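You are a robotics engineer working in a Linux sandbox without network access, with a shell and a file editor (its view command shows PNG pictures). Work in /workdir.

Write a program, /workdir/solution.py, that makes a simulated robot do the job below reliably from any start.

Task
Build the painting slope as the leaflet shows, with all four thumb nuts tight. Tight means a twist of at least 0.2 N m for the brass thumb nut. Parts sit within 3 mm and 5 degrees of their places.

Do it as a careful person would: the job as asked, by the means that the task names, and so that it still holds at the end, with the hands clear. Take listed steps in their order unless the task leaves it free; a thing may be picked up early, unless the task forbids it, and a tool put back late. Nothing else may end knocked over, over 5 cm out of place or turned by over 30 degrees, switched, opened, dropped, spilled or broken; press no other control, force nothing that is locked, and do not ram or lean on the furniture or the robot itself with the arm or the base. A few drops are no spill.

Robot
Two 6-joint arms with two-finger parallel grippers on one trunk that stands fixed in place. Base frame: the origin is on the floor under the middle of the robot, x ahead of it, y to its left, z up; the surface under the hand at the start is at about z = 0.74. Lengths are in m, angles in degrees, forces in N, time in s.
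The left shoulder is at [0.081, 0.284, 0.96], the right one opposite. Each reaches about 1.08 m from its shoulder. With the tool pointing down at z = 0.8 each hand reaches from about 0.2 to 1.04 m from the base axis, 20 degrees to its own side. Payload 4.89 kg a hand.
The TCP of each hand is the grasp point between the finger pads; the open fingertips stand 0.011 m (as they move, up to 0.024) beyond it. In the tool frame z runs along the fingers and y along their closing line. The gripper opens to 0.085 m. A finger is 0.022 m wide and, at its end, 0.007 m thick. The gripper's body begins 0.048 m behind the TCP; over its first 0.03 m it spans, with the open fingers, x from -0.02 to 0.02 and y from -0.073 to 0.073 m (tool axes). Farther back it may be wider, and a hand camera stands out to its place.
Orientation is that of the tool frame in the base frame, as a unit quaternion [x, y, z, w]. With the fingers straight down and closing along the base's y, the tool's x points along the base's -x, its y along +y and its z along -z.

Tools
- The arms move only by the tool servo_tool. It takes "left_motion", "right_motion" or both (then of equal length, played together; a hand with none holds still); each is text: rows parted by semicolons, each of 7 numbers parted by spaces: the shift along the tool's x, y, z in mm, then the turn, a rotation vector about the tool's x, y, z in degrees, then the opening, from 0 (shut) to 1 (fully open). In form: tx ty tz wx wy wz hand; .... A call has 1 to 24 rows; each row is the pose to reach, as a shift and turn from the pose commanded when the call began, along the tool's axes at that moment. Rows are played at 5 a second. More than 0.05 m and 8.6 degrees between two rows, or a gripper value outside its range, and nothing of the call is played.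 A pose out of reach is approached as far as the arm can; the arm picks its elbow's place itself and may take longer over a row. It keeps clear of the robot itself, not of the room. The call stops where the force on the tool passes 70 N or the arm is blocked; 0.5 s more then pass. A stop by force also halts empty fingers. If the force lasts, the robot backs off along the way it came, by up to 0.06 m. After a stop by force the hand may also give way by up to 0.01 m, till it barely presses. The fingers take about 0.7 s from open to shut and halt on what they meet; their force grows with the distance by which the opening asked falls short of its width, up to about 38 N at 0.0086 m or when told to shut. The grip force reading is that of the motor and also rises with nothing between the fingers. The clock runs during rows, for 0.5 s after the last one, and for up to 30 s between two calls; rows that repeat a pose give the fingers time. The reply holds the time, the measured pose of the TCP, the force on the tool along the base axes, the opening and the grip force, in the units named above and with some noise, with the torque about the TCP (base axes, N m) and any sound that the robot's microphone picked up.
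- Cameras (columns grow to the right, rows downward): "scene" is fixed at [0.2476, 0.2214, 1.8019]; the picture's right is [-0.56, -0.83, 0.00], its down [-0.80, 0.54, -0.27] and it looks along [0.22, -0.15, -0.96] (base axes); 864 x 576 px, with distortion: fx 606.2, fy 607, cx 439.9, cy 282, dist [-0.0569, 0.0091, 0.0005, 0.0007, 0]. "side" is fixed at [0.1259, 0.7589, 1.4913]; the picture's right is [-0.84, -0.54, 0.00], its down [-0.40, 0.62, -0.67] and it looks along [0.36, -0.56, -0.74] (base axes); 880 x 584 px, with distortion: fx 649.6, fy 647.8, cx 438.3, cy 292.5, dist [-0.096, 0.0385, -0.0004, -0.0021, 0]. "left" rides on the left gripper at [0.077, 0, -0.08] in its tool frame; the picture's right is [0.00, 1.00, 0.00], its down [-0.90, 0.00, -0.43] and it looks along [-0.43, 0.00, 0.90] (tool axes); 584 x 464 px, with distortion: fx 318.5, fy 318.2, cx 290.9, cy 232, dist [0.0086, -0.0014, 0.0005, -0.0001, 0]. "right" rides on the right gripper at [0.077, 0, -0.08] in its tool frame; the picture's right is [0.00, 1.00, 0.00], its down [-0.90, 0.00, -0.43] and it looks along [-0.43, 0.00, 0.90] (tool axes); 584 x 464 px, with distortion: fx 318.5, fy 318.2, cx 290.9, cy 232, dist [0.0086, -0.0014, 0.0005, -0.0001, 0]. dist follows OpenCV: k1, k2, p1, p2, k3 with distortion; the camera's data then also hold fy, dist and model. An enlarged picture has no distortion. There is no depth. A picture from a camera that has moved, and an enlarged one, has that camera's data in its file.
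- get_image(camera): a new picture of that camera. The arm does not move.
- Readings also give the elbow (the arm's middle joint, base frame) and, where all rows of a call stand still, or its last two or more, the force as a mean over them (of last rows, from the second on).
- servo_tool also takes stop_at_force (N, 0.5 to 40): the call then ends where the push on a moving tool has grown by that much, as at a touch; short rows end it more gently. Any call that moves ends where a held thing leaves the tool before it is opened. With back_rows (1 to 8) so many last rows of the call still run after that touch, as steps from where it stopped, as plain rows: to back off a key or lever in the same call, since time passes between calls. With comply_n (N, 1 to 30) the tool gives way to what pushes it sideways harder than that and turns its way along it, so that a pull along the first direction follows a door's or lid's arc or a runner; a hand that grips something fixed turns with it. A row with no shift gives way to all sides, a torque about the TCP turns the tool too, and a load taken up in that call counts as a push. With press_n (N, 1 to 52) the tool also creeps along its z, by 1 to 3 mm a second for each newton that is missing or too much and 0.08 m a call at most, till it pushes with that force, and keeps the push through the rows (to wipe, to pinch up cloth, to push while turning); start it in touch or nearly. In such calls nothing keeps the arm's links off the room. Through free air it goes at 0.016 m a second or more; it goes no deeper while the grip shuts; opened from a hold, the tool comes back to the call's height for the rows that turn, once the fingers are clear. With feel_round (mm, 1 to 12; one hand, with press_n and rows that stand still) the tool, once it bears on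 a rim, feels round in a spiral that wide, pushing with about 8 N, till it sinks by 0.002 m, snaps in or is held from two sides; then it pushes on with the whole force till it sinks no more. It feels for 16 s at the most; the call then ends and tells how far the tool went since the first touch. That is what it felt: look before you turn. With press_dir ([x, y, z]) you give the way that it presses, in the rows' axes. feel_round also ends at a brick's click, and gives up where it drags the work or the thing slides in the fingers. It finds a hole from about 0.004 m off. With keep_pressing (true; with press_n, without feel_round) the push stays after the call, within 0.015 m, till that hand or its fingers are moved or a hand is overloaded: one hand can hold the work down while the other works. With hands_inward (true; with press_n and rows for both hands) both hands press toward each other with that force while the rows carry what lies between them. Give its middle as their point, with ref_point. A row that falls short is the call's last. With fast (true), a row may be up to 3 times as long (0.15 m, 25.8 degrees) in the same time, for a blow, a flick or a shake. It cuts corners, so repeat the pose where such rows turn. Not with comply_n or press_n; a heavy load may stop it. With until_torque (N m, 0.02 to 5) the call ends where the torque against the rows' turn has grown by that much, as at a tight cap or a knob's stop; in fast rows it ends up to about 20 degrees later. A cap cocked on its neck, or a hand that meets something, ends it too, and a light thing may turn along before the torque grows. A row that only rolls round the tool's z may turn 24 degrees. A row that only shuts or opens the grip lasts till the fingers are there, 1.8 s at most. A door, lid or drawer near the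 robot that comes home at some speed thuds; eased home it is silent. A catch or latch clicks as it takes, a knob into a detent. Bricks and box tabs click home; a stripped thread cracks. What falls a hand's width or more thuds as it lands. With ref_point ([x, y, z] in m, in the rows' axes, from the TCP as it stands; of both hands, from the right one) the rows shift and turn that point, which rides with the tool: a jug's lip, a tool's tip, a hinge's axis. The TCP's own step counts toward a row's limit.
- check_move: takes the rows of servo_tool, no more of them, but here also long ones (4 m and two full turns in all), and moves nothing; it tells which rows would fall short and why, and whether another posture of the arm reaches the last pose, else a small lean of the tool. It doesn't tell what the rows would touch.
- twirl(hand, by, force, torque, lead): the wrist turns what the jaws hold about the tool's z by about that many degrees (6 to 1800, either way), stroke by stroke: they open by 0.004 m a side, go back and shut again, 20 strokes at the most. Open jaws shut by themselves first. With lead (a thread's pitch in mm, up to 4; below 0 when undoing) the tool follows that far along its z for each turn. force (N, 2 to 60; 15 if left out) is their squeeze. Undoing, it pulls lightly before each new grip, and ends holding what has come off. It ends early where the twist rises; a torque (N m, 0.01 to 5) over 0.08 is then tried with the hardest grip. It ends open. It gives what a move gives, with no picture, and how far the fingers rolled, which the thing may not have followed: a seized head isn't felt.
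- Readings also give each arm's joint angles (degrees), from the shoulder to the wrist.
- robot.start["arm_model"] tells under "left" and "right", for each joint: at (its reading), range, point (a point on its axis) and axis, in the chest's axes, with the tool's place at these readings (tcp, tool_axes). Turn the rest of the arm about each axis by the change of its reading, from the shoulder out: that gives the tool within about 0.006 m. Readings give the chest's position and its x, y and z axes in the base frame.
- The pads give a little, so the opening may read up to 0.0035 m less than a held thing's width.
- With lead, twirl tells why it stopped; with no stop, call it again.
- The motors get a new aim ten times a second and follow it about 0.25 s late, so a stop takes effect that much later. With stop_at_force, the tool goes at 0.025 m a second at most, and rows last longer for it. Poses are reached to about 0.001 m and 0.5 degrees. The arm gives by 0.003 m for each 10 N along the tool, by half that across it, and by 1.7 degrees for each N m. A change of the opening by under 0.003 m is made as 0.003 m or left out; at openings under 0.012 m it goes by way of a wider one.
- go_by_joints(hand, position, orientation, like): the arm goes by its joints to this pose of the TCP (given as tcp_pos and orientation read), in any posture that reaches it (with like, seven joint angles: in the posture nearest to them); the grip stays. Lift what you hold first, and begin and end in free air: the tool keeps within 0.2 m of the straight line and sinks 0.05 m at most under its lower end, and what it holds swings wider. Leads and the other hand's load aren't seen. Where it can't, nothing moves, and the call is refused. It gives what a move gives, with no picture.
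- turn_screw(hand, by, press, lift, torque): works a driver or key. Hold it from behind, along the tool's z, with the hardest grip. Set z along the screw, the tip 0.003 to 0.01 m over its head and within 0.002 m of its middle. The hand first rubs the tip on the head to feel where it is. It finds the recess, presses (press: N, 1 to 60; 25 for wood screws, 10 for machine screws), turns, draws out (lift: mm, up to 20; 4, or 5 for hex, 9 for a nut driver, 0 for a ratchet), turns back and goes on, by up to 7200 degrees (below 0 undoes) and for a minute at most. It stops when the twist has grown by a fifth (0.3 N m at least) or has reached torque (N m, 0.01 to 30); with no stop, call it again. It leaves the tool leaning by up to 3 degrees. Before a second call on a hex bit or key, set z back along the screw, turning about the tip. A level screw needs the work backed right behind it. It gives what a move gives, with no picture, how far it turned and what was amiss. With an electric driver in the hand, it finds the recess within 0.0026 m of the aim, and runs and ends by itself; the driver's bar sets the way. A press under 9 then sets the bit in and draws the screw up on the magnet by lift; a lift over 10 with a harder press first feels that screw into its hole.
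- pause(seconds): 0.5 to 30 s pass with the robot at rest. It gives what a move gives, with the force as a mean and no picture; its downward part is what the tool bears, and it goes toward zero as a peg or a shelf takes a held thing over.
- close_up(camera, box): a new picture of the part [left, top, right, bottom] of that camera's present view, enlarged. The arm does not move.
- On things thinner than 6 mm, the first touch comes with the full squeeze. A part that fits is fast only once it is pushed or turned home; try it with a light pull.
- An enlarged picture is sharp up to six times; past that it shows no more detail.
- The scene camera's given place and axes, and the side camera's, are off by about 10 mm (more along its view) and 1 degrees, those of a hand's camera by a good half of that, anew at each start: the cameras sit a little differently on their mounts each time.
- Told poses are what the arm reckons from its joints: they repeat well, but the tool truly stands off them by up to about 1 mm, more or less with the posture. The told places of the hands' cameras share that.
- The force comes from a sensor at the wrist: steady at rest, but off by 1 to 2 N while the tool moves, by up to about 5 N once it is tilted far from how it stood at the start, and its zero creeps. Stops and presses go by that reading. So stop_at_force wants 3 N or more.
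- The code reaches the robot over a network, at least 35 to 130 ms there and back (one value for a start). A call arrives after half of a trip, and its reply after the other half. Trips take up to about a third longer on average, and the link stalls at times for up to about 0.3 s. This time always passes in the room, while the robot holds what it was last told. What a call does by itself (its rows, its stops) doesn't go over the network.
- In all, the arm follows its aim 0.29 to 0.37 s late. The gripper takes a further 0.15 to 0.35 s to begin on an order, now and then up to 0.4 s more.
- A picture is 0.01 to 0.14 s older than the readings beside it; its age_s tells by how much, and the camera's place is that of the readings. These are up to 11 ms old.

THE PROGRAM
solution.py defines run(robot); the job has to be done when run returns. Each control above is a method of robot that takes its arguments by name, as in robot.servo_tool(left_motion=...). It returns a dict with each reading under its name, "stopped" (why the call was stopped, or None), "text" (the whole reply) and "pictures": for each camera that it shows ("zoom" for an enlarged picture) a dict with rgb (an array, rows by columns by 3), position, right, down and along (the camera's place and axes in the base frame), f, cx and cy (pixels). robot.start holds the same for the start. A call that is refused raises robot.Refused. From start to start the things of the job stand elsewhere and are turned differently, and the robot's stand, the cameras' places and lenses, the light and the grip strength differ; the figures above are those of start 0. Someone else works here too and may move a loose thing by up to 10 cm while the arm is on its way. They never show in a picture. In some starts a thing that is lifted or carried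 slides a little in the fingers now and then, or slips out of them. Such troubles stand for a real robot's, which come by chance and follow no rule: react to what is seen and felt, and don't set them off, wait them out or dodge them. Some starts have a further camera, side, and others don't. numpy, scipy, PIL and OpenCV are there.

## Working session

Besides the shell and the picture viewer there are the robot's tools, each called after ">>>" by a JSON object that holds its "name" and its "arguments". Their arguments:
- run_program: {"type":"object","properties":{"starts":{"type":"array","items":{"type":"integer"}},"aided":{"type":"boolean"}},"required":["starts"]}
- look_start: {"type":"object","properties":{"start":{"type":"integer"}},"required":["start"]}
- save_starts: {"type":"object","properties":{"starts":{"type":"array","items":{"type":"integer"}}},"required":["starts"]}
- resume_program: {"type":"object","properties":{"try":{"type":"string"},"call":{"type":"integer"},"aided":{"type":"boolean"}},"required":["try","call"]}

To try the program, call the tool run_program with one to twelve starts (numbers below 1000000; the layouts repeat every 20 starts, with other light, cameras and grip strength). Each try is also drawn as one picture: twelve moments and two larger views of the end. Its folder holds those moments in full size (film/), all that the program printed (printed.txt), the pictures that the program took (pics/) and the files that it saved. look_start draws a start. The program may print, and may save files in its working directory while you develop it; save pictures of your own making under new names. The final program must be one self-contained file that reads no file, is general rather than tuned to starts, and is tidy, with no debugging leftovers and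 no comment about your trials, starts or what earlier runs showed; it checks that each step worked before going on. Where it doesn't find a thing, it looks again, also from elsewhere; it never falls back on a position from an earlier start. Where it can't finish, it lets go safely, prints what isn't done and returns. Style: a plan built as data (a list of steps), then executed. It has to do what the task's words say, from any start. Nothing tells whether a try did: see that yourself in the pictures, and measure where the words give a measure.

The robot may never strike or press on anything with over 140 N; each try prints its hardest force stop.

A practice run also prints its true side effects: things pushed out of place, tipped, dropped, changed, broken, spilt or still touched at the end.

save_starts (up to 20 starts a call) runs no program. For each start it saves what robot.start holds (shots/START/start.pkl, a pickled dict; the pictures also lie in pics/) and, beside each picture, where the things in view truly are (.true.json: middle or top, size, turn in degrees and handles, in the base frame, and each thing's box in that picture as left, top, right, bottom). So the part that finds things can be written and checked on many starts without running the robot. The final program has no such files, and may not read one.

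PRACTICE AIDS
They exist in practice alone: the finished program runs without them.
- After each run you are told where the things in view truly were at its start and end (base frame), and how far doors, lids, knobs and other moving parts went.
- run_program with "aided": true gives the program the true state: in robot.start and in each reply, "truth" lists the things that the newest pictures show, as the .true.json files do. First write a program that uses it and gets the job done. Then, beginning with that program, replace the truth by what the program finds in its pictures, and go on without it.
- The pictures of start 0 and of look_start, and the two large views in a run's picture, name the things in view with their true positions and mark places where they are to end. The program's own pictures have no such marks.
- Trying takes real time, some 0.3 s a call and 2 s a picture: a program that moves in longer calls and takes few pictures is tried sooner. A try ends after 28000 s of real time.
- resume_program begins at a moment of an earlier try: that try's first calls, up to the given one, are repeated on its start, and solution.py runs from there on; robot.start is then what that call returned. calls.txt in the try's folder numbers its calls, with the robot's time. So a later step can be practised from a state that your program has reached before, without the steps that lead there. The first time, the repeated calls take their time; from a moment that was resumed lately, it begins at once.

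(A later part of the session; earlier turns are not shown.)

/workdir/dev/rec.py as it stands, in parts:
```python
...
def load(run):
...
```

View /tmp/a.png

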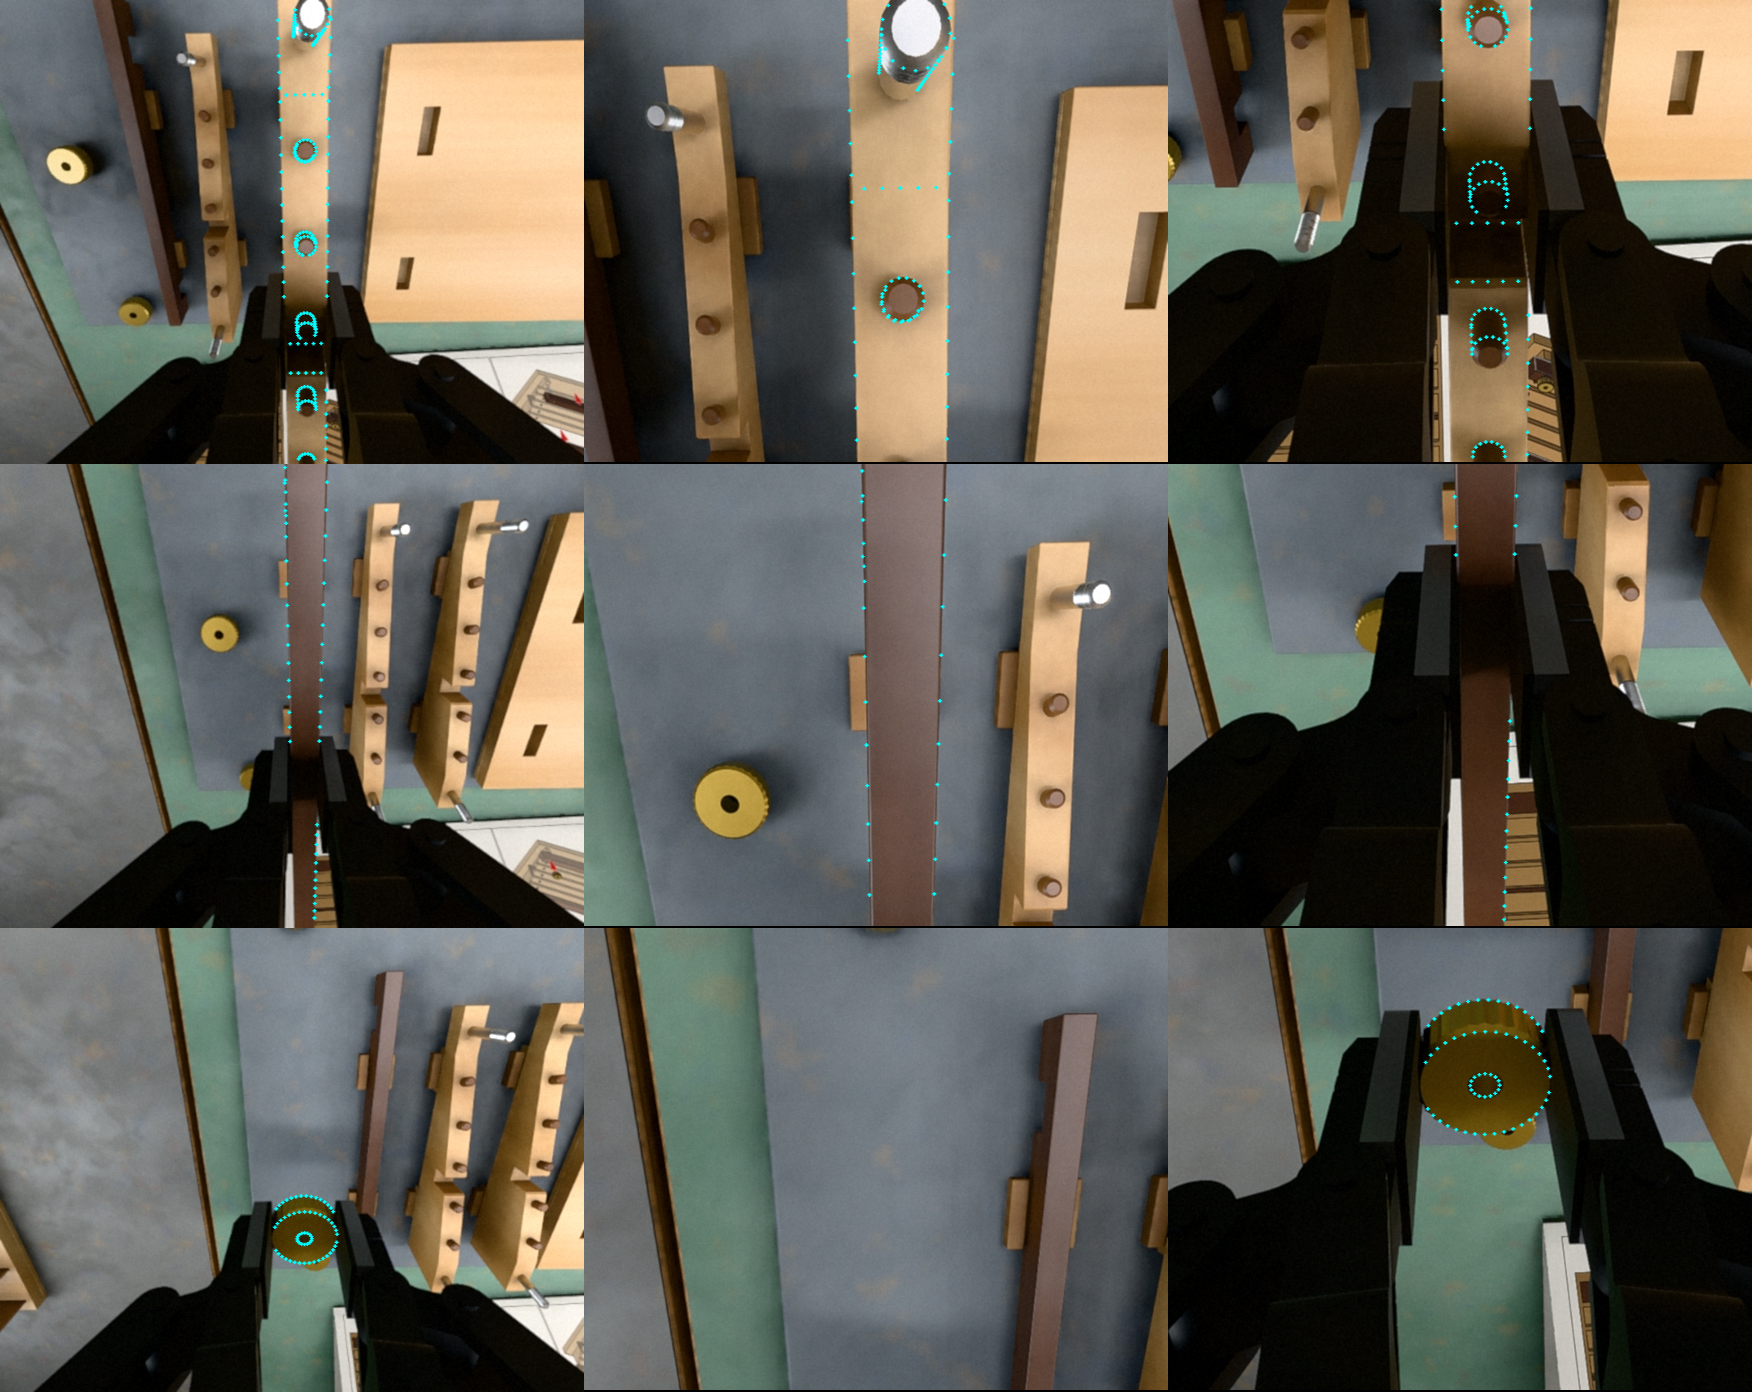

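```bash
cd /workdir; ls -la . src dev runs; cat src/a_geometry.py
```

```text
.:
total 36
drwxr-xr-x  8 agent agent 4096 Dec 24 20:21 .
drwxr-xr-x 22 root  root  4096 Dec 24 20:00 ..
drwxr-xr-x  3 agent agent 4096 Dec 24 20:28 dev
drwxr-xr-x  2 agent agent 4096 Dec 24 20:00 pics
drwxr-xr-x  7 agent agent 4096 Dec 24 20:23 runs
drwxr-xr-x 22 agent agent 4096 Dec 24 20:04 shots
-rw-r--r--  1 agent agent 1666 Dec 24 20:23 solution.py
drwxr-xr-x  3 agent agent 4096 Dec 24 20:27 src
drwxr-xr-x  3 agent agent 4096 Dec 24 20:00 start0

dev:
total 60
drwxr-xr-x 3 agent agent 4096 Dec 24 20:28 .
drwxr-xr-x 8 agent agent 4096 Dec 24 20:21 ..
drwxr-xr-x 2 agent agent 4096 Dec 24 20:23 __pycache__
-rw-r--r-- 1 agent agent 2728 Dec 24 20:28 draw.py
-rw-r--r-- 1 agent agent  651 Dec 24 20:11 dump.py
-rw-r--r-- 1 agent agent 2122 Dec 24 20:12 fit0.py
-rw-r--r-- 1 agent agent 1427 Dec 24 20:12 m1.py
-rw-r--r-- 1 agent agent 1279 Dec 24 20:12 m2.py
-rw-r--r-- 1 agent agent 2613 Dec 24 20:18 m3.py
-rw-r--r-- 1 agent agent  828 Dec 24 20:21 m4.py
-rw-r--r-- 1 agent agent 1180 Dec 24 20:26 m5.py
-rw-r--r-- 1 agent agent  939 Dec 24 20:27 m6.py
-rw-r--r-- 1 agent agent  554 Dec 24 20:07 mont.py
-rw-r--r-- 1 agent agent 2260 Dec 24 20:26 rec.py
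-rw-r--r-- 1 agent agent 2328 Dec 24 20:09 x0.py

runs:
total 28
drwxr-xr-x 7 agent agent 4096 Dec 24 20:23 .
drwxr-xr-x 8 agent agent 4096 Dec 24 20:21 ..
drwxr-xr-x 4 agent agent 4096 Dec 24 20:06 002_start0
drwxr-xr-x 4 agent agent 4096 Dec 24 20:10 003_start0
drwxr-xr-x 4 agent agent 4096 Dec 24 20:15 004_start0
drwxr-xr-x 4 agent agent 4096 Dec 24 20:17 005_start0
drwxr-xr-x 4 agent agent 4096 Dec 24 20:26 006_start0

src:
total 44
drwxr-xr-x 3 agent agent  4096 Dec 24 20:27 .
drwxr-xr-x 8 agent agent  4096 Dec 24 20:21 ..
drwxr-xr-x 2 agent agent  4096 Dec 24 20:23 __pycache__
-rw-r--r-- 1 agent agent 11496 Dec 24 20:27 a_geometry.py
-rw-r--r-- 1 agent agent  9371 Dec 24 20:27 b_vision.py
-rw-r--r-- 1 agent agent  4254 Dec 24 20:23 c_hand.py
"""Builds the painting slope: cheeks, tie bar, slats, rails and thumb nuts, in the leaflet's order.

Lengths are in mm and angles in degrees; a pose is a 4 x 4 matrix in the robot's base frame.
Parts are found in overview pictures, measured by fitting their edges in hand camera pictures,
set in under force stops, and checked in their places before the next step begins.
"""
import itertools
from dataclasses import dataclass, field

import cv2
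import numpy as np
from scipy.spatial import ConvexHull
from scipy.spatial.transform import Rotation

inv, norm = np.linalg.inv, np.linalg.norm
X, Y, Z = np.eye(3)


# ---------------------------------------------------------------- poses

def pose(rotation=None, position=(0, 0, 0)):
    matrix = np.eye(4)
    matrix[:3, 3] = position
    if rotation is not None:
        matrix[:3, :3] = rotation
    return matrix


def shift(x=0.0, y=0.0, z=0.0):
    return pose(None, (x, y, z))


def spin(axis, degrees):
    return pose(Rotation.from_rotvec(np.asarray(axis) * degrees, degrees=True).as_matrix())


def from_twist(twist):
    """The pose that is a shift (three numbers) and a rotation vector (three more) away."""
    return pose(Rotation.from_rotvec(twist[3:], degrees=True).as_matrix(), twist[:3])


def to_twist(matrix):
    return np.r_[matrix[:3, 3], Rotation.from_matrix(matrix[:3, :3]).as_rotvec(degrees=True)]


def apart(a, b):
    """Distance and angle between two poses."""
    twist = to_twist(inv(a) @ b)
    return norm(twist[:3]), norm(twist[3:])


def apply(matrix, points):
    return np.asarray(points, float) @ matrix[:3, :3].T + matrix[:3, 3]


def unit(vectors):
    return vectors / np.maximum(norm(vectors, axis=-1, keepdims=True), 1e-9)


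def heading(vector):
    return np.degrees(np.arctan2(vector[1], vector[0]))


def angle(a, b):
    return np.degrees(np.arccos(np.clip(unit(a) @ unit(b), -1, 1)))


def frame(x_axis, z_axis, position=(0, 0, 0)):
    """The pose with this z axis and its x axis as near to x_axis as that allows."""
    z_axis = unit(np.asarray(z_axis, float))
    y_axis = unit(np.cross(z_axis, x_axis))
    return pose(np.c_[np.cross(y_axis, z_axis), y_axis, z_axis], position)


def circle(centre, axis, radius, count):
    across = frame(X if abs(axis[0]) < 0.9 else Y, axis)[:3, :2].T
    turns = np.linspace(0, 2 * np.pi, count, endpoint=False)
    return centre + radius * np.c_[np.cos(turns), np.sin(turns)] @ across


def corners(xs, ys, zs):
    return np.array(list(itertools.product(xs, ys, zs)), float)


# ---------------------------------------------------------------- shapes

class Shape:
    """A rigid thing: edges and round posts to look for, and the convex solids that it fills."""

    def __init__(self, name=""):
        self.name = name
        self.points = self.tangents = self.corners = np.zeros((0, 3))
        self.marks = np.zeros(0, bool)
        self.posts, self.solids = [], []
        self.tags = []

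    def trace(self, points, tangents, mark=False):
        self.tags += [len(set(self.tags))] * len(points)
        self.points = np.r_[self.points, points]
        self.tangents = np.r_[self.tangents, np.broadcast_to(tangents, points.shape)]
        self.marks = np.r_[self.marks, np.full(len(points), mark)]

    def edge(self, a, b, mark=False):
        a, b = np.array(a, float), np.array(b, float)
        length = norm(b - a)
        if length > 4:
            places = np.linspace(1.8, length - 1.8, int(3 + length / 6))
            self.trace(a + np.outer(places, unit(b - a)), unit(b - a), mark)

    def outline(self, points, mark=False):
        for a, b in zip(points, np.roll(points, -1, axis=0)):
            self.edge(a, b, mark)

    def ring(self, centre, axis, radius, mark=False):
        points = circle(np.array(centre, float), axis, radius, int(10 + 2.5 * radius))
        self.trace(points, unit(np.cross(axis, points - centre)), mark)

    def solid(self, points):
        points = np.array(points, float)
        self.corners = np.r_[self.corners, points]
        self.solids.append(np.unique(ConvexHull(points).equations.round(5), axis=0))

    def plate(self, profile, thickness, pieces=None):
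        """A profile in x and z, drawn out along y; pieces are its convex parts."""
        faces = [[(x, side * thickness / 2, z) for x, z in profile] for side in (-1, 1)]
        for face in faces:
            self.outline(face)
        for a, b in zip(*faces):
            self.edge(a, b)
        for piece in pieces or [profile]:
            self.solid([(x, side * thickness / 2, z) for x, z in piece for side in (-1, 1)])

    def post(self, foot, axis, length, radius):
        foot = np.array(foot, float)
        self.posts.append((foot, axis, length, radius))
        self.solid(np.r_[circle(foot, axis, radius, 10),
                         circle(foot + axis * length, axis, radius, 10)])

    def edges_from(self, eye):
        """Points, tangents and marks of all edges, with the posts' outlines as seen from eye."""
        points, tangents = [self.points], [self.tangents]
        for foot, axis, length, radius in self.posts:
            toward = eye - foot - axis * ((eye - foot) @ axis)
            lean = radius / max(norm(toward), radius)
            places = np.linspace(1, length - 1.5, int(3 + length / 4))
            if lean < 0.4:
                for side in (-1, 1):
                    out = lean * unit(toward) + side * np.sqrt(1 - lean ** 2) * np.cross(axis, unit(toward))
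                    points.append(foot + radius * out + np.outer(places, axis))
                    tangents.append(np.tile(axis, (len(places), 1)))
        points, tangents = np.concatenate(points), np.concatenate(tangents)
        return points, tangents, np.r_[self.marks, np.zeros(len(points) - len(self.marks), bool)]

    def hides(self, eye, points, grow=-0.15):
        """Which of the points the solids hide from eye."""
        hidden = np.zeros(len(points), bool)
        for planes in self.solids:
            outside = planes[:, :3] @ eye + planes[:, 3] - grow
            rate = (points - eye) @ planes[:, :3].T
            crossing = -outside / np.where(abs(rate) < 1e-9, 1e-9, rate)
            enters = np.where(rate < 0, crossing, 0).max(axis=1)
            leaves = np.where(rate >= 0, crossing, 1).min(axis=1)
            hidden |= enters < np.minimum(leaves, 1)
        return hidden

    def clearance(self, points):
        """How far each point is outside the solids, at least; below zero inside."""
        return np.min([(points @ planes[:, :3].T + planes[:, 3]).max(axis=1)
                       for planes in self.solids], axis=0)


def rectangle(left, right, low, high):
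    return [(left, low), (right, low), (right, high), (left, high)]


SLOPE = 15.0
SPAN = 90.0                      # from the middle of a bar to each cheek
BAR_END = 115.0
TENON_X, TENON_LENGTH = 55.0, 11.0
LOW_SEAT, SLOPE_END, CHEEK_END = 16.0, 68.0, 96.0
NOTCH_X, NOTCH_FLOOR = 13.15, 21.8
PEG_XS, PEG_LENGTH = 26.27 * np.arange(-2, 3), 7.7
STUD_X = 82.0
PEG_AXIS = spin(Y, -SLOPE)[:3, 2]


def cheek_height(x):
    return LOW_SEAT + (np.clip(x, -SLOPE_END, SLOPE_END) + SLOPE_END) * np.tan(np.radians(SLOPE))


STUD_TOPS = {-STUD_X: LOW_SEAT + 36.5, STUD_X: cheek_height(STUD_X) + 24.5}


def base_shape():
    """Origin in the middle of the top face, x up the slope."""
    shape = Shape("base")
    shape.plate(rectangle(-105, 105, -18, 0), 240)
    for x, y, z in corners((-TENON_X, TENON_X), (-SPAN, SPAN), (0,)):
        shape.outline([(x + a, y + b, z) for a, b in rectangle(-15.3, 15.3, -5.3, 5.3)], mark=True)
    return shape


def cheek_shape():
    """Origin in the middle of the underside, x toward the high end."""
    shape = Shape("cheek")
    left, right = NOTCH_X - 5.3, NOTCH_X + 5.3
    top = {x: (x, cheek_height(x)) for x in (-CHEEK_END, -SLOPE_END, left, right, SLOPE_END, CHEEK_END)}
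    shape.plate([(-CHEEK_END, 0), (CHEEK_END, 0), top[CHEEK_END], top[SLOPE_END], top[right],
                 (right, NOTCH_FLOOR), (left, NOTCH_FLOOR), top[left], top[-SLOPE_END], top[-CHEEK_END]], 14,
                [rectangle(-CHEEK_END, CHEEK_END, 0, LOW_SEAT), rectangle(left - 1, right + 1, 0, NOTCH_FLOOR),
                 [(-SLOPE_END, 0), (left, 0), top[left], top[-SLOPE_END]],
                 [(right, 0), (CHEEK_END, 0), top[CHEEK_END], top[SLOPE_END], top[right]]])
    for x in (-TENON_X, TENON_X):
        shape.plate(rectangle(x - 15, x + 15, -TENON_LENGTH, 0), 10)
    for x in PEG_XS:
        foot = np.array([x, 0, cheek_height(x)])
        shape.post(foot, PEG_AXIS, PEG_LENGTH, 2.92)
        shape.ring(foot, PEG_AXIS, 2.92)
        shape.ring(foot + PEG_AXIS * (PEG_LENGTH - 0.8), PEG_AXIS, 2.92, mark=True)
    for x, stud_top in STUD_TOPS.items():
        shape.post((x, 0, cheek_height(x)), Z, stud_top - cheek_height(x), 2.92)
        shape.ring((x, 0, stud_top - 0.8), Z, 2.92)
    return shape


def tie_shape():
    """Origin in the middle, x along it, the notches open toward -z."""
    shape = Shape("tie bar")
    inner, outer = SPAN - 7.3, SPAN + 7.3
    half = [(inner, -12), (inner, 0), (outer, 0), (outer, -12), (BAR_END, -12), (BAR_END, 12)]
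    shape.plate(half + [(-x, z) for x, z in half[::-1]], 10,
                [rectangle(-BAR_END, BAR_END, 0, 12), rectangle(-inner, inner, -12, 12),
                 rectangle(outer, BAR_END, -12, 12), rectangle(-BAR_END, -outer, -12, 12)])
    return shape


def bar_shape(name, width, thickness, hole):
    """Origin in the middle, x along it, the holes along z."""
    shape = Shape(name)
    shape.plate(rectangle(-BAR_END, BAR_END, -thickness / 2, thickness / 2), width)
    for centre in corners((-SPAN, SPAN), (0,), (-thickness / 2, thickness / 2)):
        shape.ring(centre, Z, hole / 2, mark=True)
    return shape


def nut_shape():
    """Origin in the middle of the knurled wheel, the boss toward -z."""
    shape = Shape("nut")
    shape.post((0, 0, -5), Z, 10, 12.8)
    shape.post((0, 0, -9), Z, 4, 8)
    for z, radius in ((5, 12.2), (-4.6, 12.7), (-9, 8)):
        shape.ring((0, 0, z), Z, radius)
    for z, radius in ((5, 2.75), (-9, 3.3)):
        shape.ring((0, 0, z), Z, radius, mark=True)
    return shape


BASE, CHEEK, TIE, NUT = base_shape(), cheek_shape(), tie_shape(), nut_shape()
SLAT = bar_shape("slat", 20, 9, 6.8)
RAIL = bar_shape("thin rail", 24, 12, 7.0)
LEDGE = bar_shape("thick ledge", 24, 24, 7.0)


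def fingertip(gap):
    """How far the fingertips stand beyond the TCP: they swing on parallel links."""
    return np.sqrt(57.5 ** 2 - (gap / 2 - 5.7) ** 2) - 33.0


def gripper_shape(gap):
    """The hand in its tool frame, with the fingers this far apart."""
    shape = Shape("hand")
    face, tip = gap / 2, fingertip(gap)
    for side in (-1, 1):
        flip = np.array([1, side, 1])
        shape.solid(corners((-11, 11), (face, face + 7), (tip - 37.5, tip)) * flip)
        shape.solid(np.r_[corners((-7.5, 7.5), (face + 6, face + 13), (tip - 6,)),
                          corners((-7.5, 7.5), (face + 6, face + 16), (tip - 10, tip - 38))] * flip)
        shape.solid(corners((-14, 14), (face + 1.5, face + 31), (tip - 57, tip - 39)) * flip)
        shape.solid(np.r_[corners((-19.5, 19.5), (face + 1.5, face + 13), (tip - 39, tip - 50)),
                          corners((-19.5, 19.5), (5, 20), (-80,))] * flip)
        shape.solid(np.r_[corners((-14, 14), (face + 20, face + 31), (tip - 46,)),
                          corners((-14, 14), (30, face + 38), (-80,))] * flip)
    return shape
```

```bash
cd /workdir; cat src/b_vision.py src/c_hand.py; cat dev/rec.py dev/draw.py; cat solution.py
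```

```text
from a_geometry import *  # build: drop


# ---------------------------------------------------------------- pictures and edge fitting

@dataclass(eq=False)
class Thing:
    shape: Shape
    pose: np.ndarray


class Camera:
    """A camera, with the correction from the pose that it is told to have to its true one."""

    def __init__(self, name):
        self.name, self.mount = name, np.eye(4)


class View:
    """One picture. gripper is the hand that carried the camera, if any."""

    def __init__(self, camera, picture, gripper=None):
        self.camera, self.gripper = camera, gripper
        self.rgb = picture["rgb"]
        self.smooth = cv2.GaussianBlur(self.rgb.astype(np.float32), (0, 0), 0.7)
        self.size = np.array(self.rgb.shape[1::-1])
        self.focal = np.array([picture["f"], picture.get("fy", picture["f"])])
        self.centre = np.array([picture["cx"], picture["cy"]]) - 0.5
        self.lens = np.array(picture.get("dist", np.zeros(5)), float)
        axes = Rotation.from_matrix(np.c_[picture["right"], picture["down"], picture["along"]])
        self.told = pose(axes.as_matrix(), np.array(picture["position"]) * 1000)

    @property
    def pose(self):
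        return self.told @ self.camera.mount

    def project(self, points):
        local = apply(inv(self.pose), points)
        x, y = np.clip(local[:, :2] / np.maximum(local[:, 2:], 1e-3), -1.5, 1.5).T
        k1, k2, p1, p2, k3 = self.lens
        r = x * x + y * y
        swell = 1 + r * (k1 + r * (k2 + r * k3))
        return np.c_[x * swell + 2 * p1 * x * y + p2 * (r + 2 * x * x),
                     y * swell + p1 * (r + 2 * y * y) + 2 * p2 * x * y] * self.focal + self.centre

    def inside(self, pixels, border=3):
        return ((pixels > border) & (pixels < self.size - 1 - border)).all(axis=-1)

    def colours(self, pixels):
        pixels = pixels.astype(np.float32)
        return cv2.remap(self.smooth, pixels[..., 0], pixels[..., 1], cv2.INTER_LINEAR,
                         borderMode=cv2.BORDER_REPLICATE)

    def sees(self, points, blockers):
        """Which points are in the picture with neither the fingers nor a blocker before them."""
        seen = self.inside(self.project(points))
        eye = self.pose[:3, 3]
        hiders = [(thing, -0.15) for thing in blockers] + ([(self.gripper, 1.2)] if self.gripper else [])
        for thing, grow in hiders:
            if seen.any():
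                back = inv(thing.pose)
                seen[seen] = ~thing.shape.hides(apply(back, eye), apply(back, points[seen]), grow)
        return seen


@dataclass
class Edges:
    """What pictures show across a thing's edges, one row for each point on them."""
    offsets: np.ndarray      # pixels from the expected edge to the best few edges found
    strengths: np.ndarray    # how sharp those are, 0 to 1
    slopes: np.ndarray       # pixels for each unit of twist of the thing, then of the camera's mount
    noise: np.ndarray        # pixels by which a true edge may be off
    scales: np.ndarray       # pixels for each mm
    marks: np.ndarray        # whether the point is on a hole, slot or peg
    points: np.ndarray
    index: np.ndarray


def find_edges(thing, view, blockers, reach):
    """Searches the picture up to reach (mm) to both sides of each visible edge of the thing."""
    eye = view.pose[:3, 3]
    local, tangents, marks = thing.shape.edges_from(apply(inv(thing.pose), eye))
    points = apply(thing.pose, local)
    pixels = view.project(points)
    along = view.project(apply(thing.pose, local + 0.1 * tangents)) - pixels
    scales = view.focal[0] / norm(points - eye, axis=1)
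    keep = view.sees(points, [thing, *blockers]) & (norm(along, axis=1) > 0.025 * scales)
    if not keep.any():
        return None
    local, points, pixels, scales, marks = (a[keep] for a in (local, points, pixels, scales, marks))
    along = unit(along[keep])
    across = np.c_[-along[:, 1], along[:, 0]]
    limits = np.clip(reach * scales, 1.5, 40)
    steps = np.arange(-np.ceil(limits.max()) - 1, np.ceil(limits.max()) + 1.1, 0.5)
    line = pixels[:, None] + across[:, None] * steps[:, None]
    sideways = (along * np.clip(0.6 * scales, 0.5, 2.5)[:, None])[:, None]
    profile = sum(view.colours(line + k * sideways) for k in (-1, -0.5, 0, 0.5, 1)) / 5
    contrast = norm(profile[:, 2:] - profile[:, :-2], axis=2) * view.inside(line[:, 1:-1], 1)
    before, middle, after = contrast[:, :-2], contrast[:, 1:-1], contrast[:, 2:]
    places = steps[2:-2] + 0.25 * (before - after) / np.minimum(before - 2 * middle + after, -1e-6)
    peaks = np.where((middle > before) & (middle >= after) & (abs(places) < limits[:, None]), middle, 0)
    best = np.argsort(-peaks, axis=1)[:, :4]
    peaks, offsets = np.take_along_axis(peaks, best, 1), np.take_along_axis(places, best, 1)
    strengths = np.clip((peaks - 2.5) / 9, 0, 1)
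    gradient = np.stack([((view.project(points + 0.1 * axis) - pixels) * across).sum(axis=1) / 0.1
                         for axis in (X, Y, Z)], axis=1)
    slopes = []
    for holder, sign in ((thing.pose, 1), (view.pose, -1)):
        pull = sign * gradient @ holder[:3, :3]
        slopes += [pull, np.radians(np.cross(apply(inv(holder), points), pull))]
    return Edges(np.where(strengths > 0, offsets, 1e3), strengths, np.hstack(slopes),
                 np.hypot(0.35, 0.12 * scales), scales, marks, local, np.flatnonzero(keep))


def gather_edges(thing, views, blockers, reach):
    found = [edges for edges in (find_edges(thing, view, blockers, reach) for view in views) if edges]
    if found:
        return Edges(*(np.concatenate(column) for column in zip(*(vars(e).values() for e in found))))


def agreement(edges, twists, blur):
    """For each twist and point: how well a found edge agrees, and how far off that edge is."""
    misses = edges.offsets - (twists @ edges.slopes.T)[..., None]
    width = np.hypot(edges.noise, blur * edges.scales)[:, None]
    fits = edges.strengths / (1 + (misses / (2 * width)) ** 2) ** 2
    best = fits.argmax(axis=-1)[..., None]
    return np.take_along_axis(fits, best, -1)[..., 0], np.take_along_axis(misses, best, -1)[..., 0]


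def settle(edges, twist, so_far, spread, blurs):
    """Robust least squares for the twist, which with so_far should stay within spread of zero."""
    for blur in blurs:
        weights, misses = agreement(edges, twist, blur)
        weights = weights / (edges.noise ** 2 + (blur * edges.scales) ** 2) / 8
        information = edges.slopes.T @ (weights[:, None] * edges.slopes) + np.diag(spread ** -2.0)
        twist = twist + np.linalg.solve(information, edges.slopes.T @ (weights * misses)
                                        - (so_far + twist) / spread ** 2)
    return twist, information


@dataclass
class Fit:
    pose: np.ndarray
    score: float = 0.0       # the share of the visible edges that the pictures show
    marks: float = 0.0       # the same for holes, slots and pegs alone; 1 if none is in view
    count: int = 0
    doubt: np.ndarray = field(default_factory=lambda: np.full(6, 99.0))


def fit(shape, guess, views, spread, blockers=(), mount_spread=None):
    """The pose near guess that fits the pictures; spread is the guess's error along its own axes.

    With mount_spread the mount of the views' camera is corrected as well.
    """
    thing, camera = Thing(shape, guess), views[0].camera
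    first_mount = camera.mount
    spread = np.r_[spread, np.full(6, 1e-6) if mount_spread is None else mount_spread].astype(float)
    reach, random = None, np.random.default_rng(0)
    for final in (False, False, False, True):
        if reach is None:
            lever = np.radians(norm(shape.corners, axis=1).max())
            reach = 2.0 * norm(np.r_[spread[:3], spread[6:9]], np.inf) + 1.5 * lever * spread[5] + 0.5
            edges = gather_edges(thing, views, blockers, reach)
            if edges is None:
                return Fit(guess)
            few = Edges(*(column[::1 + len(column) // 250] for column in vars(edges).values()))
            draws = np.r_[np.zeros((1, 12)), random.normal(size=(600, 12)) * spread]
            draws = draws[np.argsort(-agreement(few, draws, reach / 10)[0].sum(axis=1))[:8]]
            blurs = np.repeat(np.geomspace(reach / 8, 0.1, 5), 2)
            draws = np.array([settle(few, draw, np.zeros(12), spread, blurs)[0] for draw in draws])
            merit = agreement(few, draws, 0.1)[0].mean(axis=1) - 0.004 * ((draws / spread) ** 2).sum(axis=1)
            twist = draws[merit.argmax()]
        else:
            edges = gather_edges(thing, views, blockers, 1.5)
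            if edges is None:
                return Fit(guess)
            so_far = np.r_[to_twist(inv(guess) @ thing.pose), to_twist(inv(first_mount) @ camera.mount)]
            twist, information = settle(edges, np.zeros(12), so_far, spread,
                                        (0, 0, 0) if final else (0.3, 0.3, 0.15, 0.15, 0, 0))
        thing.pose = thing.pose @ from_twist(twist[:6])
        if mount_spread is not None:
            camera.mount = camera.mount @ from_twist(twist[6:])
    weights, misses = agreement(edges, twist, 0)
    shown = (abs(misses) < 2.5 * edges.noise) & (weights > 0.05)
    return Fit(thing.pose, shown.mean(), shown[edges.marks].mean() if edges.marks.any() else 1.0,
               len(shown), np.sqrt(np.diag(inv(information)))[:6])
from b_vision import *  # build: drop


# ---------------------------------------------------------------- the hands

DOWN = pose(np.diag([-1.0, 1.0, -1.0]))
CAMERA_IN_TOOL = pose(np.c_[(0, 1, 0), (-0.90238, 0, -0.43094), (-0.43094, 0, 0.90238)], (77, 0, -80))
FULL_GAP = 85.3


class Setback(Exception):
    """A step did not work this time."""


def yaw_of(tool):
    """How far the tool is turned about the vertical from its usual way of pointing down."""
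    _, _, z, w = Rotation.from_matrix((tool @ DOWN)[:3, :3]).as_quat(canonical=True)
    return np.degrees(2 * np.arctan2(z, w))


def tool_at(position, yaw=0.0, lean=0.0):
    """The tool pointing down, turned by yaw, its tip swung toward its camera's side by lean."""
    return pose(None, position) @ spin(Z, yaw) @ spin(Y, lean) @ DOWN


def tool_viewing(point, distance, yaw=0.0, lean=15.0):
    """The tool pose whose camera has the point in the middle of its picture."""
    camera = tool_at((0, 0, 0), yaw, lean) @ CAMERA_IN_TOOL
    return tool_at(point - camera[:3, 2] * distance - camera[:3, 3], yaw, lean)


def between(a, b, step, turn):
    """Poses from a (left out) to b, turning about the vertical the way that the wrist can."""
    yaws = yaw_of(a), yaw_of(b)
    leans = [to_twist(spin(Z, -yaw) @ tool @ DOWN)[3:] for yaw, tool in zip(yaws, (a, b))]
    travel, swing = norm(b[:3, 3] - a[:3, 3]), np.hypot(yaws[1] - yaws[0], norm(leans[1] - leans[0]))
    count = int(max(1, np.ceil(travel / step), np.ceil(swing / turn)))
    return [pose(None, (1 - k) * a[:3, 3] + k * b[:3, 3]) @ spin(Z, (1 - k) * yaws[0] + k * yaws[1])
            @ from_twist(np.r_[0, 0, 0, (1 - k) * leans[0] + k * leans[1]]) @ DOWN
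            for k in np.arange(1, count + 1) / count]


class Hand:
    """One arm with its gripper and camera. aim is the pose last commanded, pose the one read."""

    def __init__(self, robot, side):
        self.robot, self.side = robot, side
        self.camera = Camera(side)
        self.opening = 1.0
        self.read(robot.start)
        self.aim = self.pose.copy()

    def read(self, reply):
        reading = {key[len(self.side) + 1:]: value for key, value in reply.items()
                   if key.startswith(self.side + "_")}
        self.pose = pose(Rotation.from_quat(reading["orientation"]).as_matrix(),
                         np.array(reading["tcp_pos"]) * 1000)
        self.gap = reading["finger_gap"] * 1000
        self.force = np.array(reading.get("mean force", reading["ft_force"]), float)
        self.torque = np.array(reading["torque"], float)
        self.reply = reply
        return reply

    def rows(self, poses):
        return "; ".join(" ".join(f"{value:.3f}" for value in (*to_twist(inv(self.aim) @ p), self.opening))
                         for p in poses)

    def play(self, poses, **options):
        """Runs through the poses; returns why the robot stopped, or None."""
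        for first in range(0, len(poses), 24):
            part = poses[first:first + 24]
            reply = self.read(self.robot.servo_tool(**{self.side + "_motion": self.rows(part)}, **options))
            if reply["stopped"] or "press_n" in options or "comply_n" in options:
                self.aim = self.pose.copy()
            else:
                self.aim = part[-1].copy()
            if reply["stopped"]:
                return reply["stopped"]

    def go(self, target, step=40.0, turn=7.0, **options):
        return self.play(between(self.aim, target, step, turn) + [target] * 2, **options)

    def grip(self, gap):
        self.opening = float(np.clip(gap / FULL_GAP, 0, 1))
        self.play([self.aim] * 2)

    def rest(self, seconds=0.5):
        self.read(self.robot.pause(seconds=seconds))

    def look(self, box=None):
        """A picture from the hand's camera, of all that it sees or enlarged to a box of that."""
        if box is None:
            picture = self.robot.get_image(camera=self.side)["pictures"][self.side]
        else:
            picture = self.robot.close_up(camera=self.side, box=[int(v) for v in box])["pictures"]["zoom"]
        view = View(self.camera, picture)
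        self.pose = view.told @ inv(CAMERA_IN_TOOL)
        view.gripper = Thing(gripper_shape(self.gap), self.pose)
        return view
# recording wrapper: keeps every picture with the gap, logs calls
import pickle, time, numpy as np
class Rec:
    def __init__(s,robot):
        s.robot=robot; s.start=robot.start; s.Refused=robot.Refused; s.last=robot.start; s.n=0; s.log=[]; s.name=''; s.truth=robot.start.get('truth'); s.f=open('calls.log','w'); s.t0=time.time()
    def __getattr__(s,k):
        fn=getattr(s.robot,k)
        def call(**kw):
            t=time.time(); r=fn(**kw); s.n+=1
            if 'left_tcp_pos' in r: s.last=r
            if r.get('truth'): s.truth=r['truth']
            for c,p in r['pictures'].items():
                cam=kw.get('camera'); q={a:b for a,b in p.items() if a!='rgb'}
                q.update(n=s.n,cam=cam,name=s.name,file='pics/%03d_%s.png'%(s.n,c),gap=s.last.get(str(cam)+'_finger_gap',0)*1000,truth=r.get('truth'))
                s.log.append(q); s.save()
            o={a:b for a,b in kw.items() if 'motion' not in a}
            side=[a[:-7] for a in kw if 'motion' in a] or ([kw['hand']] if 'hand' in kw else [])
            msg='%d %.0fs(%.1f) %s %s %s'%(s.n,time.time()-s.t0,time.time()-t,k,side,o)
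            for h in side:
                if h+'_tcp_pos' in r: msg+=' p%s F%s T%s g%.1f'%(np.round(np.array(r[h+'_tcp_pos'])*1000,1).tolist(),r[h+'_ft_force'],r[h+'_torque'],r[h+'_finger_gap']*1000)
            if r.get('stopped'): msg+=' STOP '+str(r['stopped'])
            extra=[l for l in r['text'].split('\n') if not l.startswith(('left_','right_','chest','time_s','stopped')) and 'joints allow' not in l and k not in('get_image','close_up')]
            s.f.write(msg+' '+' | '.join(extra)+'\n'); s.f.flush()
            return r
        return call
    def save(s): pickle.dump(s.log,open('log.pkl','wb'))
def load(run):
    from PIL import Image
    log=pickle.load(open(run+'/log.pkl','rb'))
    import glob,os
    fs=sorted((f for f in glob.glob(run+'/pics/*.png') if not os.path.basename(f).startswith('000_')),key=lambda f:int(os.path.basename(f).split('_')[0]))
    for q,f in zip(log,fs): q['file']='pics/'+os.path.basename(f)
    class P(dict):
        def __missing__(d,k):
            if k=='rgb': return np.array(Image.open(run+'/'+d['file']).convert('RGB'))
            raise KeyError(k)
    return [P(q) for q in log]
import sys; sys.path.insert(0,'/workdir/src')
from c_hand import *
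import pickle
np.set_printoptions(precision=2,suppress=True,linewidth=170)
def overlay(view,things,scale=2,blockers=(),hand=True):
    im=cv2.resize(view.rgb,None,fx=scale,fy=scale,interpolation=cv2.INTER_CUBIC)
    eye=view.pose[:3,3]
    for t in things:
        P=apply(t.pose,t.shape.edges_from(apply(inv(t.pose),eye))[0])
        s=view.sees(P,[*things,*blockers])
        for q in view.project(P[s]):
            q=((q+0.5)*scale-0.5)*16
            cv2.circle(im,(int(q[0]),int(q[1])),20,(0,255,255),-1,cv2.LINE_AA,4)
    if hand and view.gripper:
        g=view.gripper; 
        k=0
        for q in view.project(apply(g.pose,g.shape.corners)):
            q=((q+0.5)*scale-0.5)*16
            cv2.circle(im,(int(q[0]),int(q[1])),40,(255,0,0),-1,cv2.LINE_AA,4)
    return im
def sheet(ims,cols,path):
    h=max(i.shape[0] for i in ims); w=max(i.shape[1] for i in ims)
    W=np.zeros((h*((len(ims)+cols-1)//cols),w*cols,3),np.uint8)
    for k,i in enumerate(ims): W[(k//cols)*h:(k//cols)*h+i.shape[0],(k%cols)*w:(k%cols)*w+i.shape[1]]=i
    cv2.imwrite(path,W[...,::-1])
NOM=pose(np.c_[[0,1,0],[-0.90238,0,-0.43094],[-0.43094,0,0.90238]],(77,0,-80))
def mk(cam,p):
    v=View(cam,p); v.gripper=Thing(gripper_shape(p['gap']),v.told@inv(NOM)); return v
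def features(thing,views,blockers=()):
    """per-feature residual translation"""
    rows={}
    for v in views:
        e=find_edges(thing,v,blockers,1.5)
        if e is None: continue
        w,m=agreement(e,np.zeros(12),0.6)
        n=len(thing.shape.points)
        for i,ix in enumerate(e.index):
            if w[i]<0.1: continue
            if ix<n: key=('e',thing.shape.tags[ix]); pts=thing.shape.points[np.array(thing.shape.tags)==key[1]]; c=pts.mean(0); ring=norm(pts[0]-pts[-1])<3 and len(pts)>10
            else:
                k=int(np.argmin([norm(np.cross(e.points[i]-f,a))+abs(norm(np.cross(e.points[i]-f,a))-r)*5 for f,a,l,r in thing.shape.posts])); key=('p',k); f,a,l,r=thing.shape.posts[k]; c=f+a*((e.points[i]-f)@a); ring=True
            rad=unit(e.points[i]-c)@e.slopes[i,:3] if ring else 0
            rows.setdefault(key,[c if key[0]=='e' else thing.shape.posts[key[1]][0],ring,[]])[2].append(np.r_[e.slopes[i,:3],rad,m[i],w[i]/e.noise[i]**2])
    for key,(c,ring,R) in sorted(rows.items()):
        R=np.array(R); A=R[:,:4]; w=R[:,5].copy()
        if len(R)<8: continue
        for it in range(5):
            H=A.T@(w[:,None]*A)+np.eye(4)*0.3; x=np.linalg.solve(H,A.T@(w*R[:,4])); w=R[:,5]/(1+((A@x-R[:,4])/0.5)**2)
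        sd=np.sqrt(np.diag(inv(H)))
        print(key,'ring' if ring else 'line',c,len(R),' '.join('%5.2f'%a if s<0.15 else '    .' for a,s in zip(x,sd)))
import sys; sys.path[:0]=['/workdir/dev','/workdir/src']
from c_hand import *
from rec import Rec
np.set_printoptions(precision=2,suppress=True,linewidth=170)
def run(robot):
    robot=Rec(robot)
    L=Hand(robot,'left'); R=Hand(robot,'right')
    L.go(tool_at((350,750,1050)))
    def calib(H):
        B=np.array([565,105,767.])
        for k,(dx,dy,d,y,p) in enumerate([(0,0,270,0,15),(-40,110,300,0,10),(-40,-110,300,0,10),(0,0,270,80,15),(0,0,290,80,-15),(0,0,270,-80,15),(0,0,290,-80,-15),(0,0,290,0,40),(-30,0,290,0,-10)]):
            H.go(tool_viewing(B+(dx,dy,0),d,y,p)); robot.name='%scal%d'%(H.side[0],k); H.look()
    def around(H,name,at,d,zoom,views):
        for k,(y,p) in enumerate(views):
            H.go(tool_viewing(np.array(at,float),d,y,p)); robot.name='%s%d'%(name,k); H.look()
            for z in zoom: H.look(z)
    calib(R)
    Q=[[60,60,292,244],[292,60,524,244],[60,200,292,384],[292,200,524,384]]
    around(R,'cheek',(550,-100,790),220,Q,[(0,25),(-80,-10),(80,-10),(0,-5)])
    around(R,'nut',(530,-230,757),200,[[243,193,341,271]],[(0,25),(80,-20),(0,-15)])
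    around(R,'ledge',(415,15,773),200,[[243,193,341,271]],[(0,25),(70,0)])
    around(R,'rail',(320,156,757),200,[[243,193,341,271]],[(0,25),(70,0)])
    R.go(tool_at((550,0,950)))
    for a in (0.1,0.1,0.1,0.1,-0.2,-0.3,0.5,-0.5,1,-1,0.3,0.3):
        R.go(R.aim@spin(Z,a)); robot.name='t'; R.look([280,220,300,240]); print(a,to_twist(inv(R.aim)@R.pose))
    R.go(tool_at((350,-750,1050)))
    calib(L)
    around(L,'slat',(450,317,758),200,[[243,193,341,271]],[(0,25),(70,0),(-70,0)])
    L.go(tool_at((350,750,1050))); robot.name='scene'; robot.get_image(camera='scene')
```

View /workdir/start0/pics/000_scene.png

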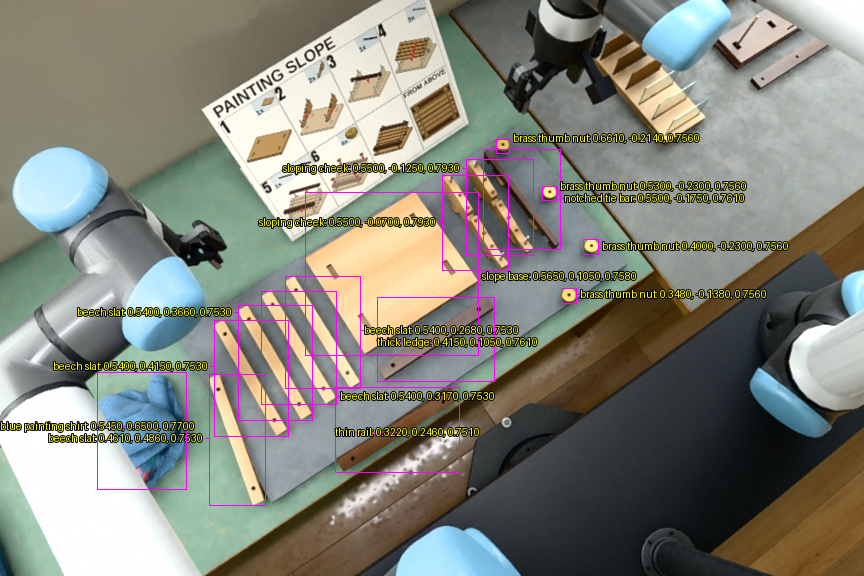

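```bash
cd /workdir; ls shots/0 shots/0/pics pics | head -60; python3 -c "
import json,glob
f=sorted(glob.glob('shots/0/**/*.true.json',recursive=True)); print(f)
d=json.load(open([x for x in f if 'scene' in x][0]))
for t in d: print(t)
" | cut -c1-400; cat dev/mont.py
```

```text
pics:

shots/0:
pics
start.pkl

shots/0/pics:
000_left.json
000_left.png
000_left.true.json
000_right.json
000_right.png
000_right.true.json
000_scene.json
000_scene.png
000_scene.true.json
000_side.json
000_side.png
000_side.true.json
['shots/0/pics/000_left.true.json', 'shots/0/pics/000_right.true.json', 'shots/0/pics/000_scene.true.json', 'shots/0/pics/000_side.true.json']
time_s
things
import sys
from PIL import Image
out=sys.argv[1]; cols=int(sys.argv[2]); scale=float(sys.argv[3]); fs=sys.argv[4:]
ims=[Image.open(f).convert('RGB') for f in fs]
w=int(max(i.width for i in ims)*scale); h=int(max(i.height for i in ims)*scale)
rows=(len(ims)+cols-1)//cols
W=Image.new('RGB',(w*cols,h*rows))
from PIL import ImageDraw
for k,i in enumerate(ims):
    j=i.resize((int(i.width*scale),int(i.height*scale)),Image.LANCZOS)
    ImageDraw.Draw(j).text((3,3),fs[k].split('/')[-1],fill=(255,0,255))
    W.paste(j,((k%cols)*w,(k//cols)*h))
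W.save(out)
```

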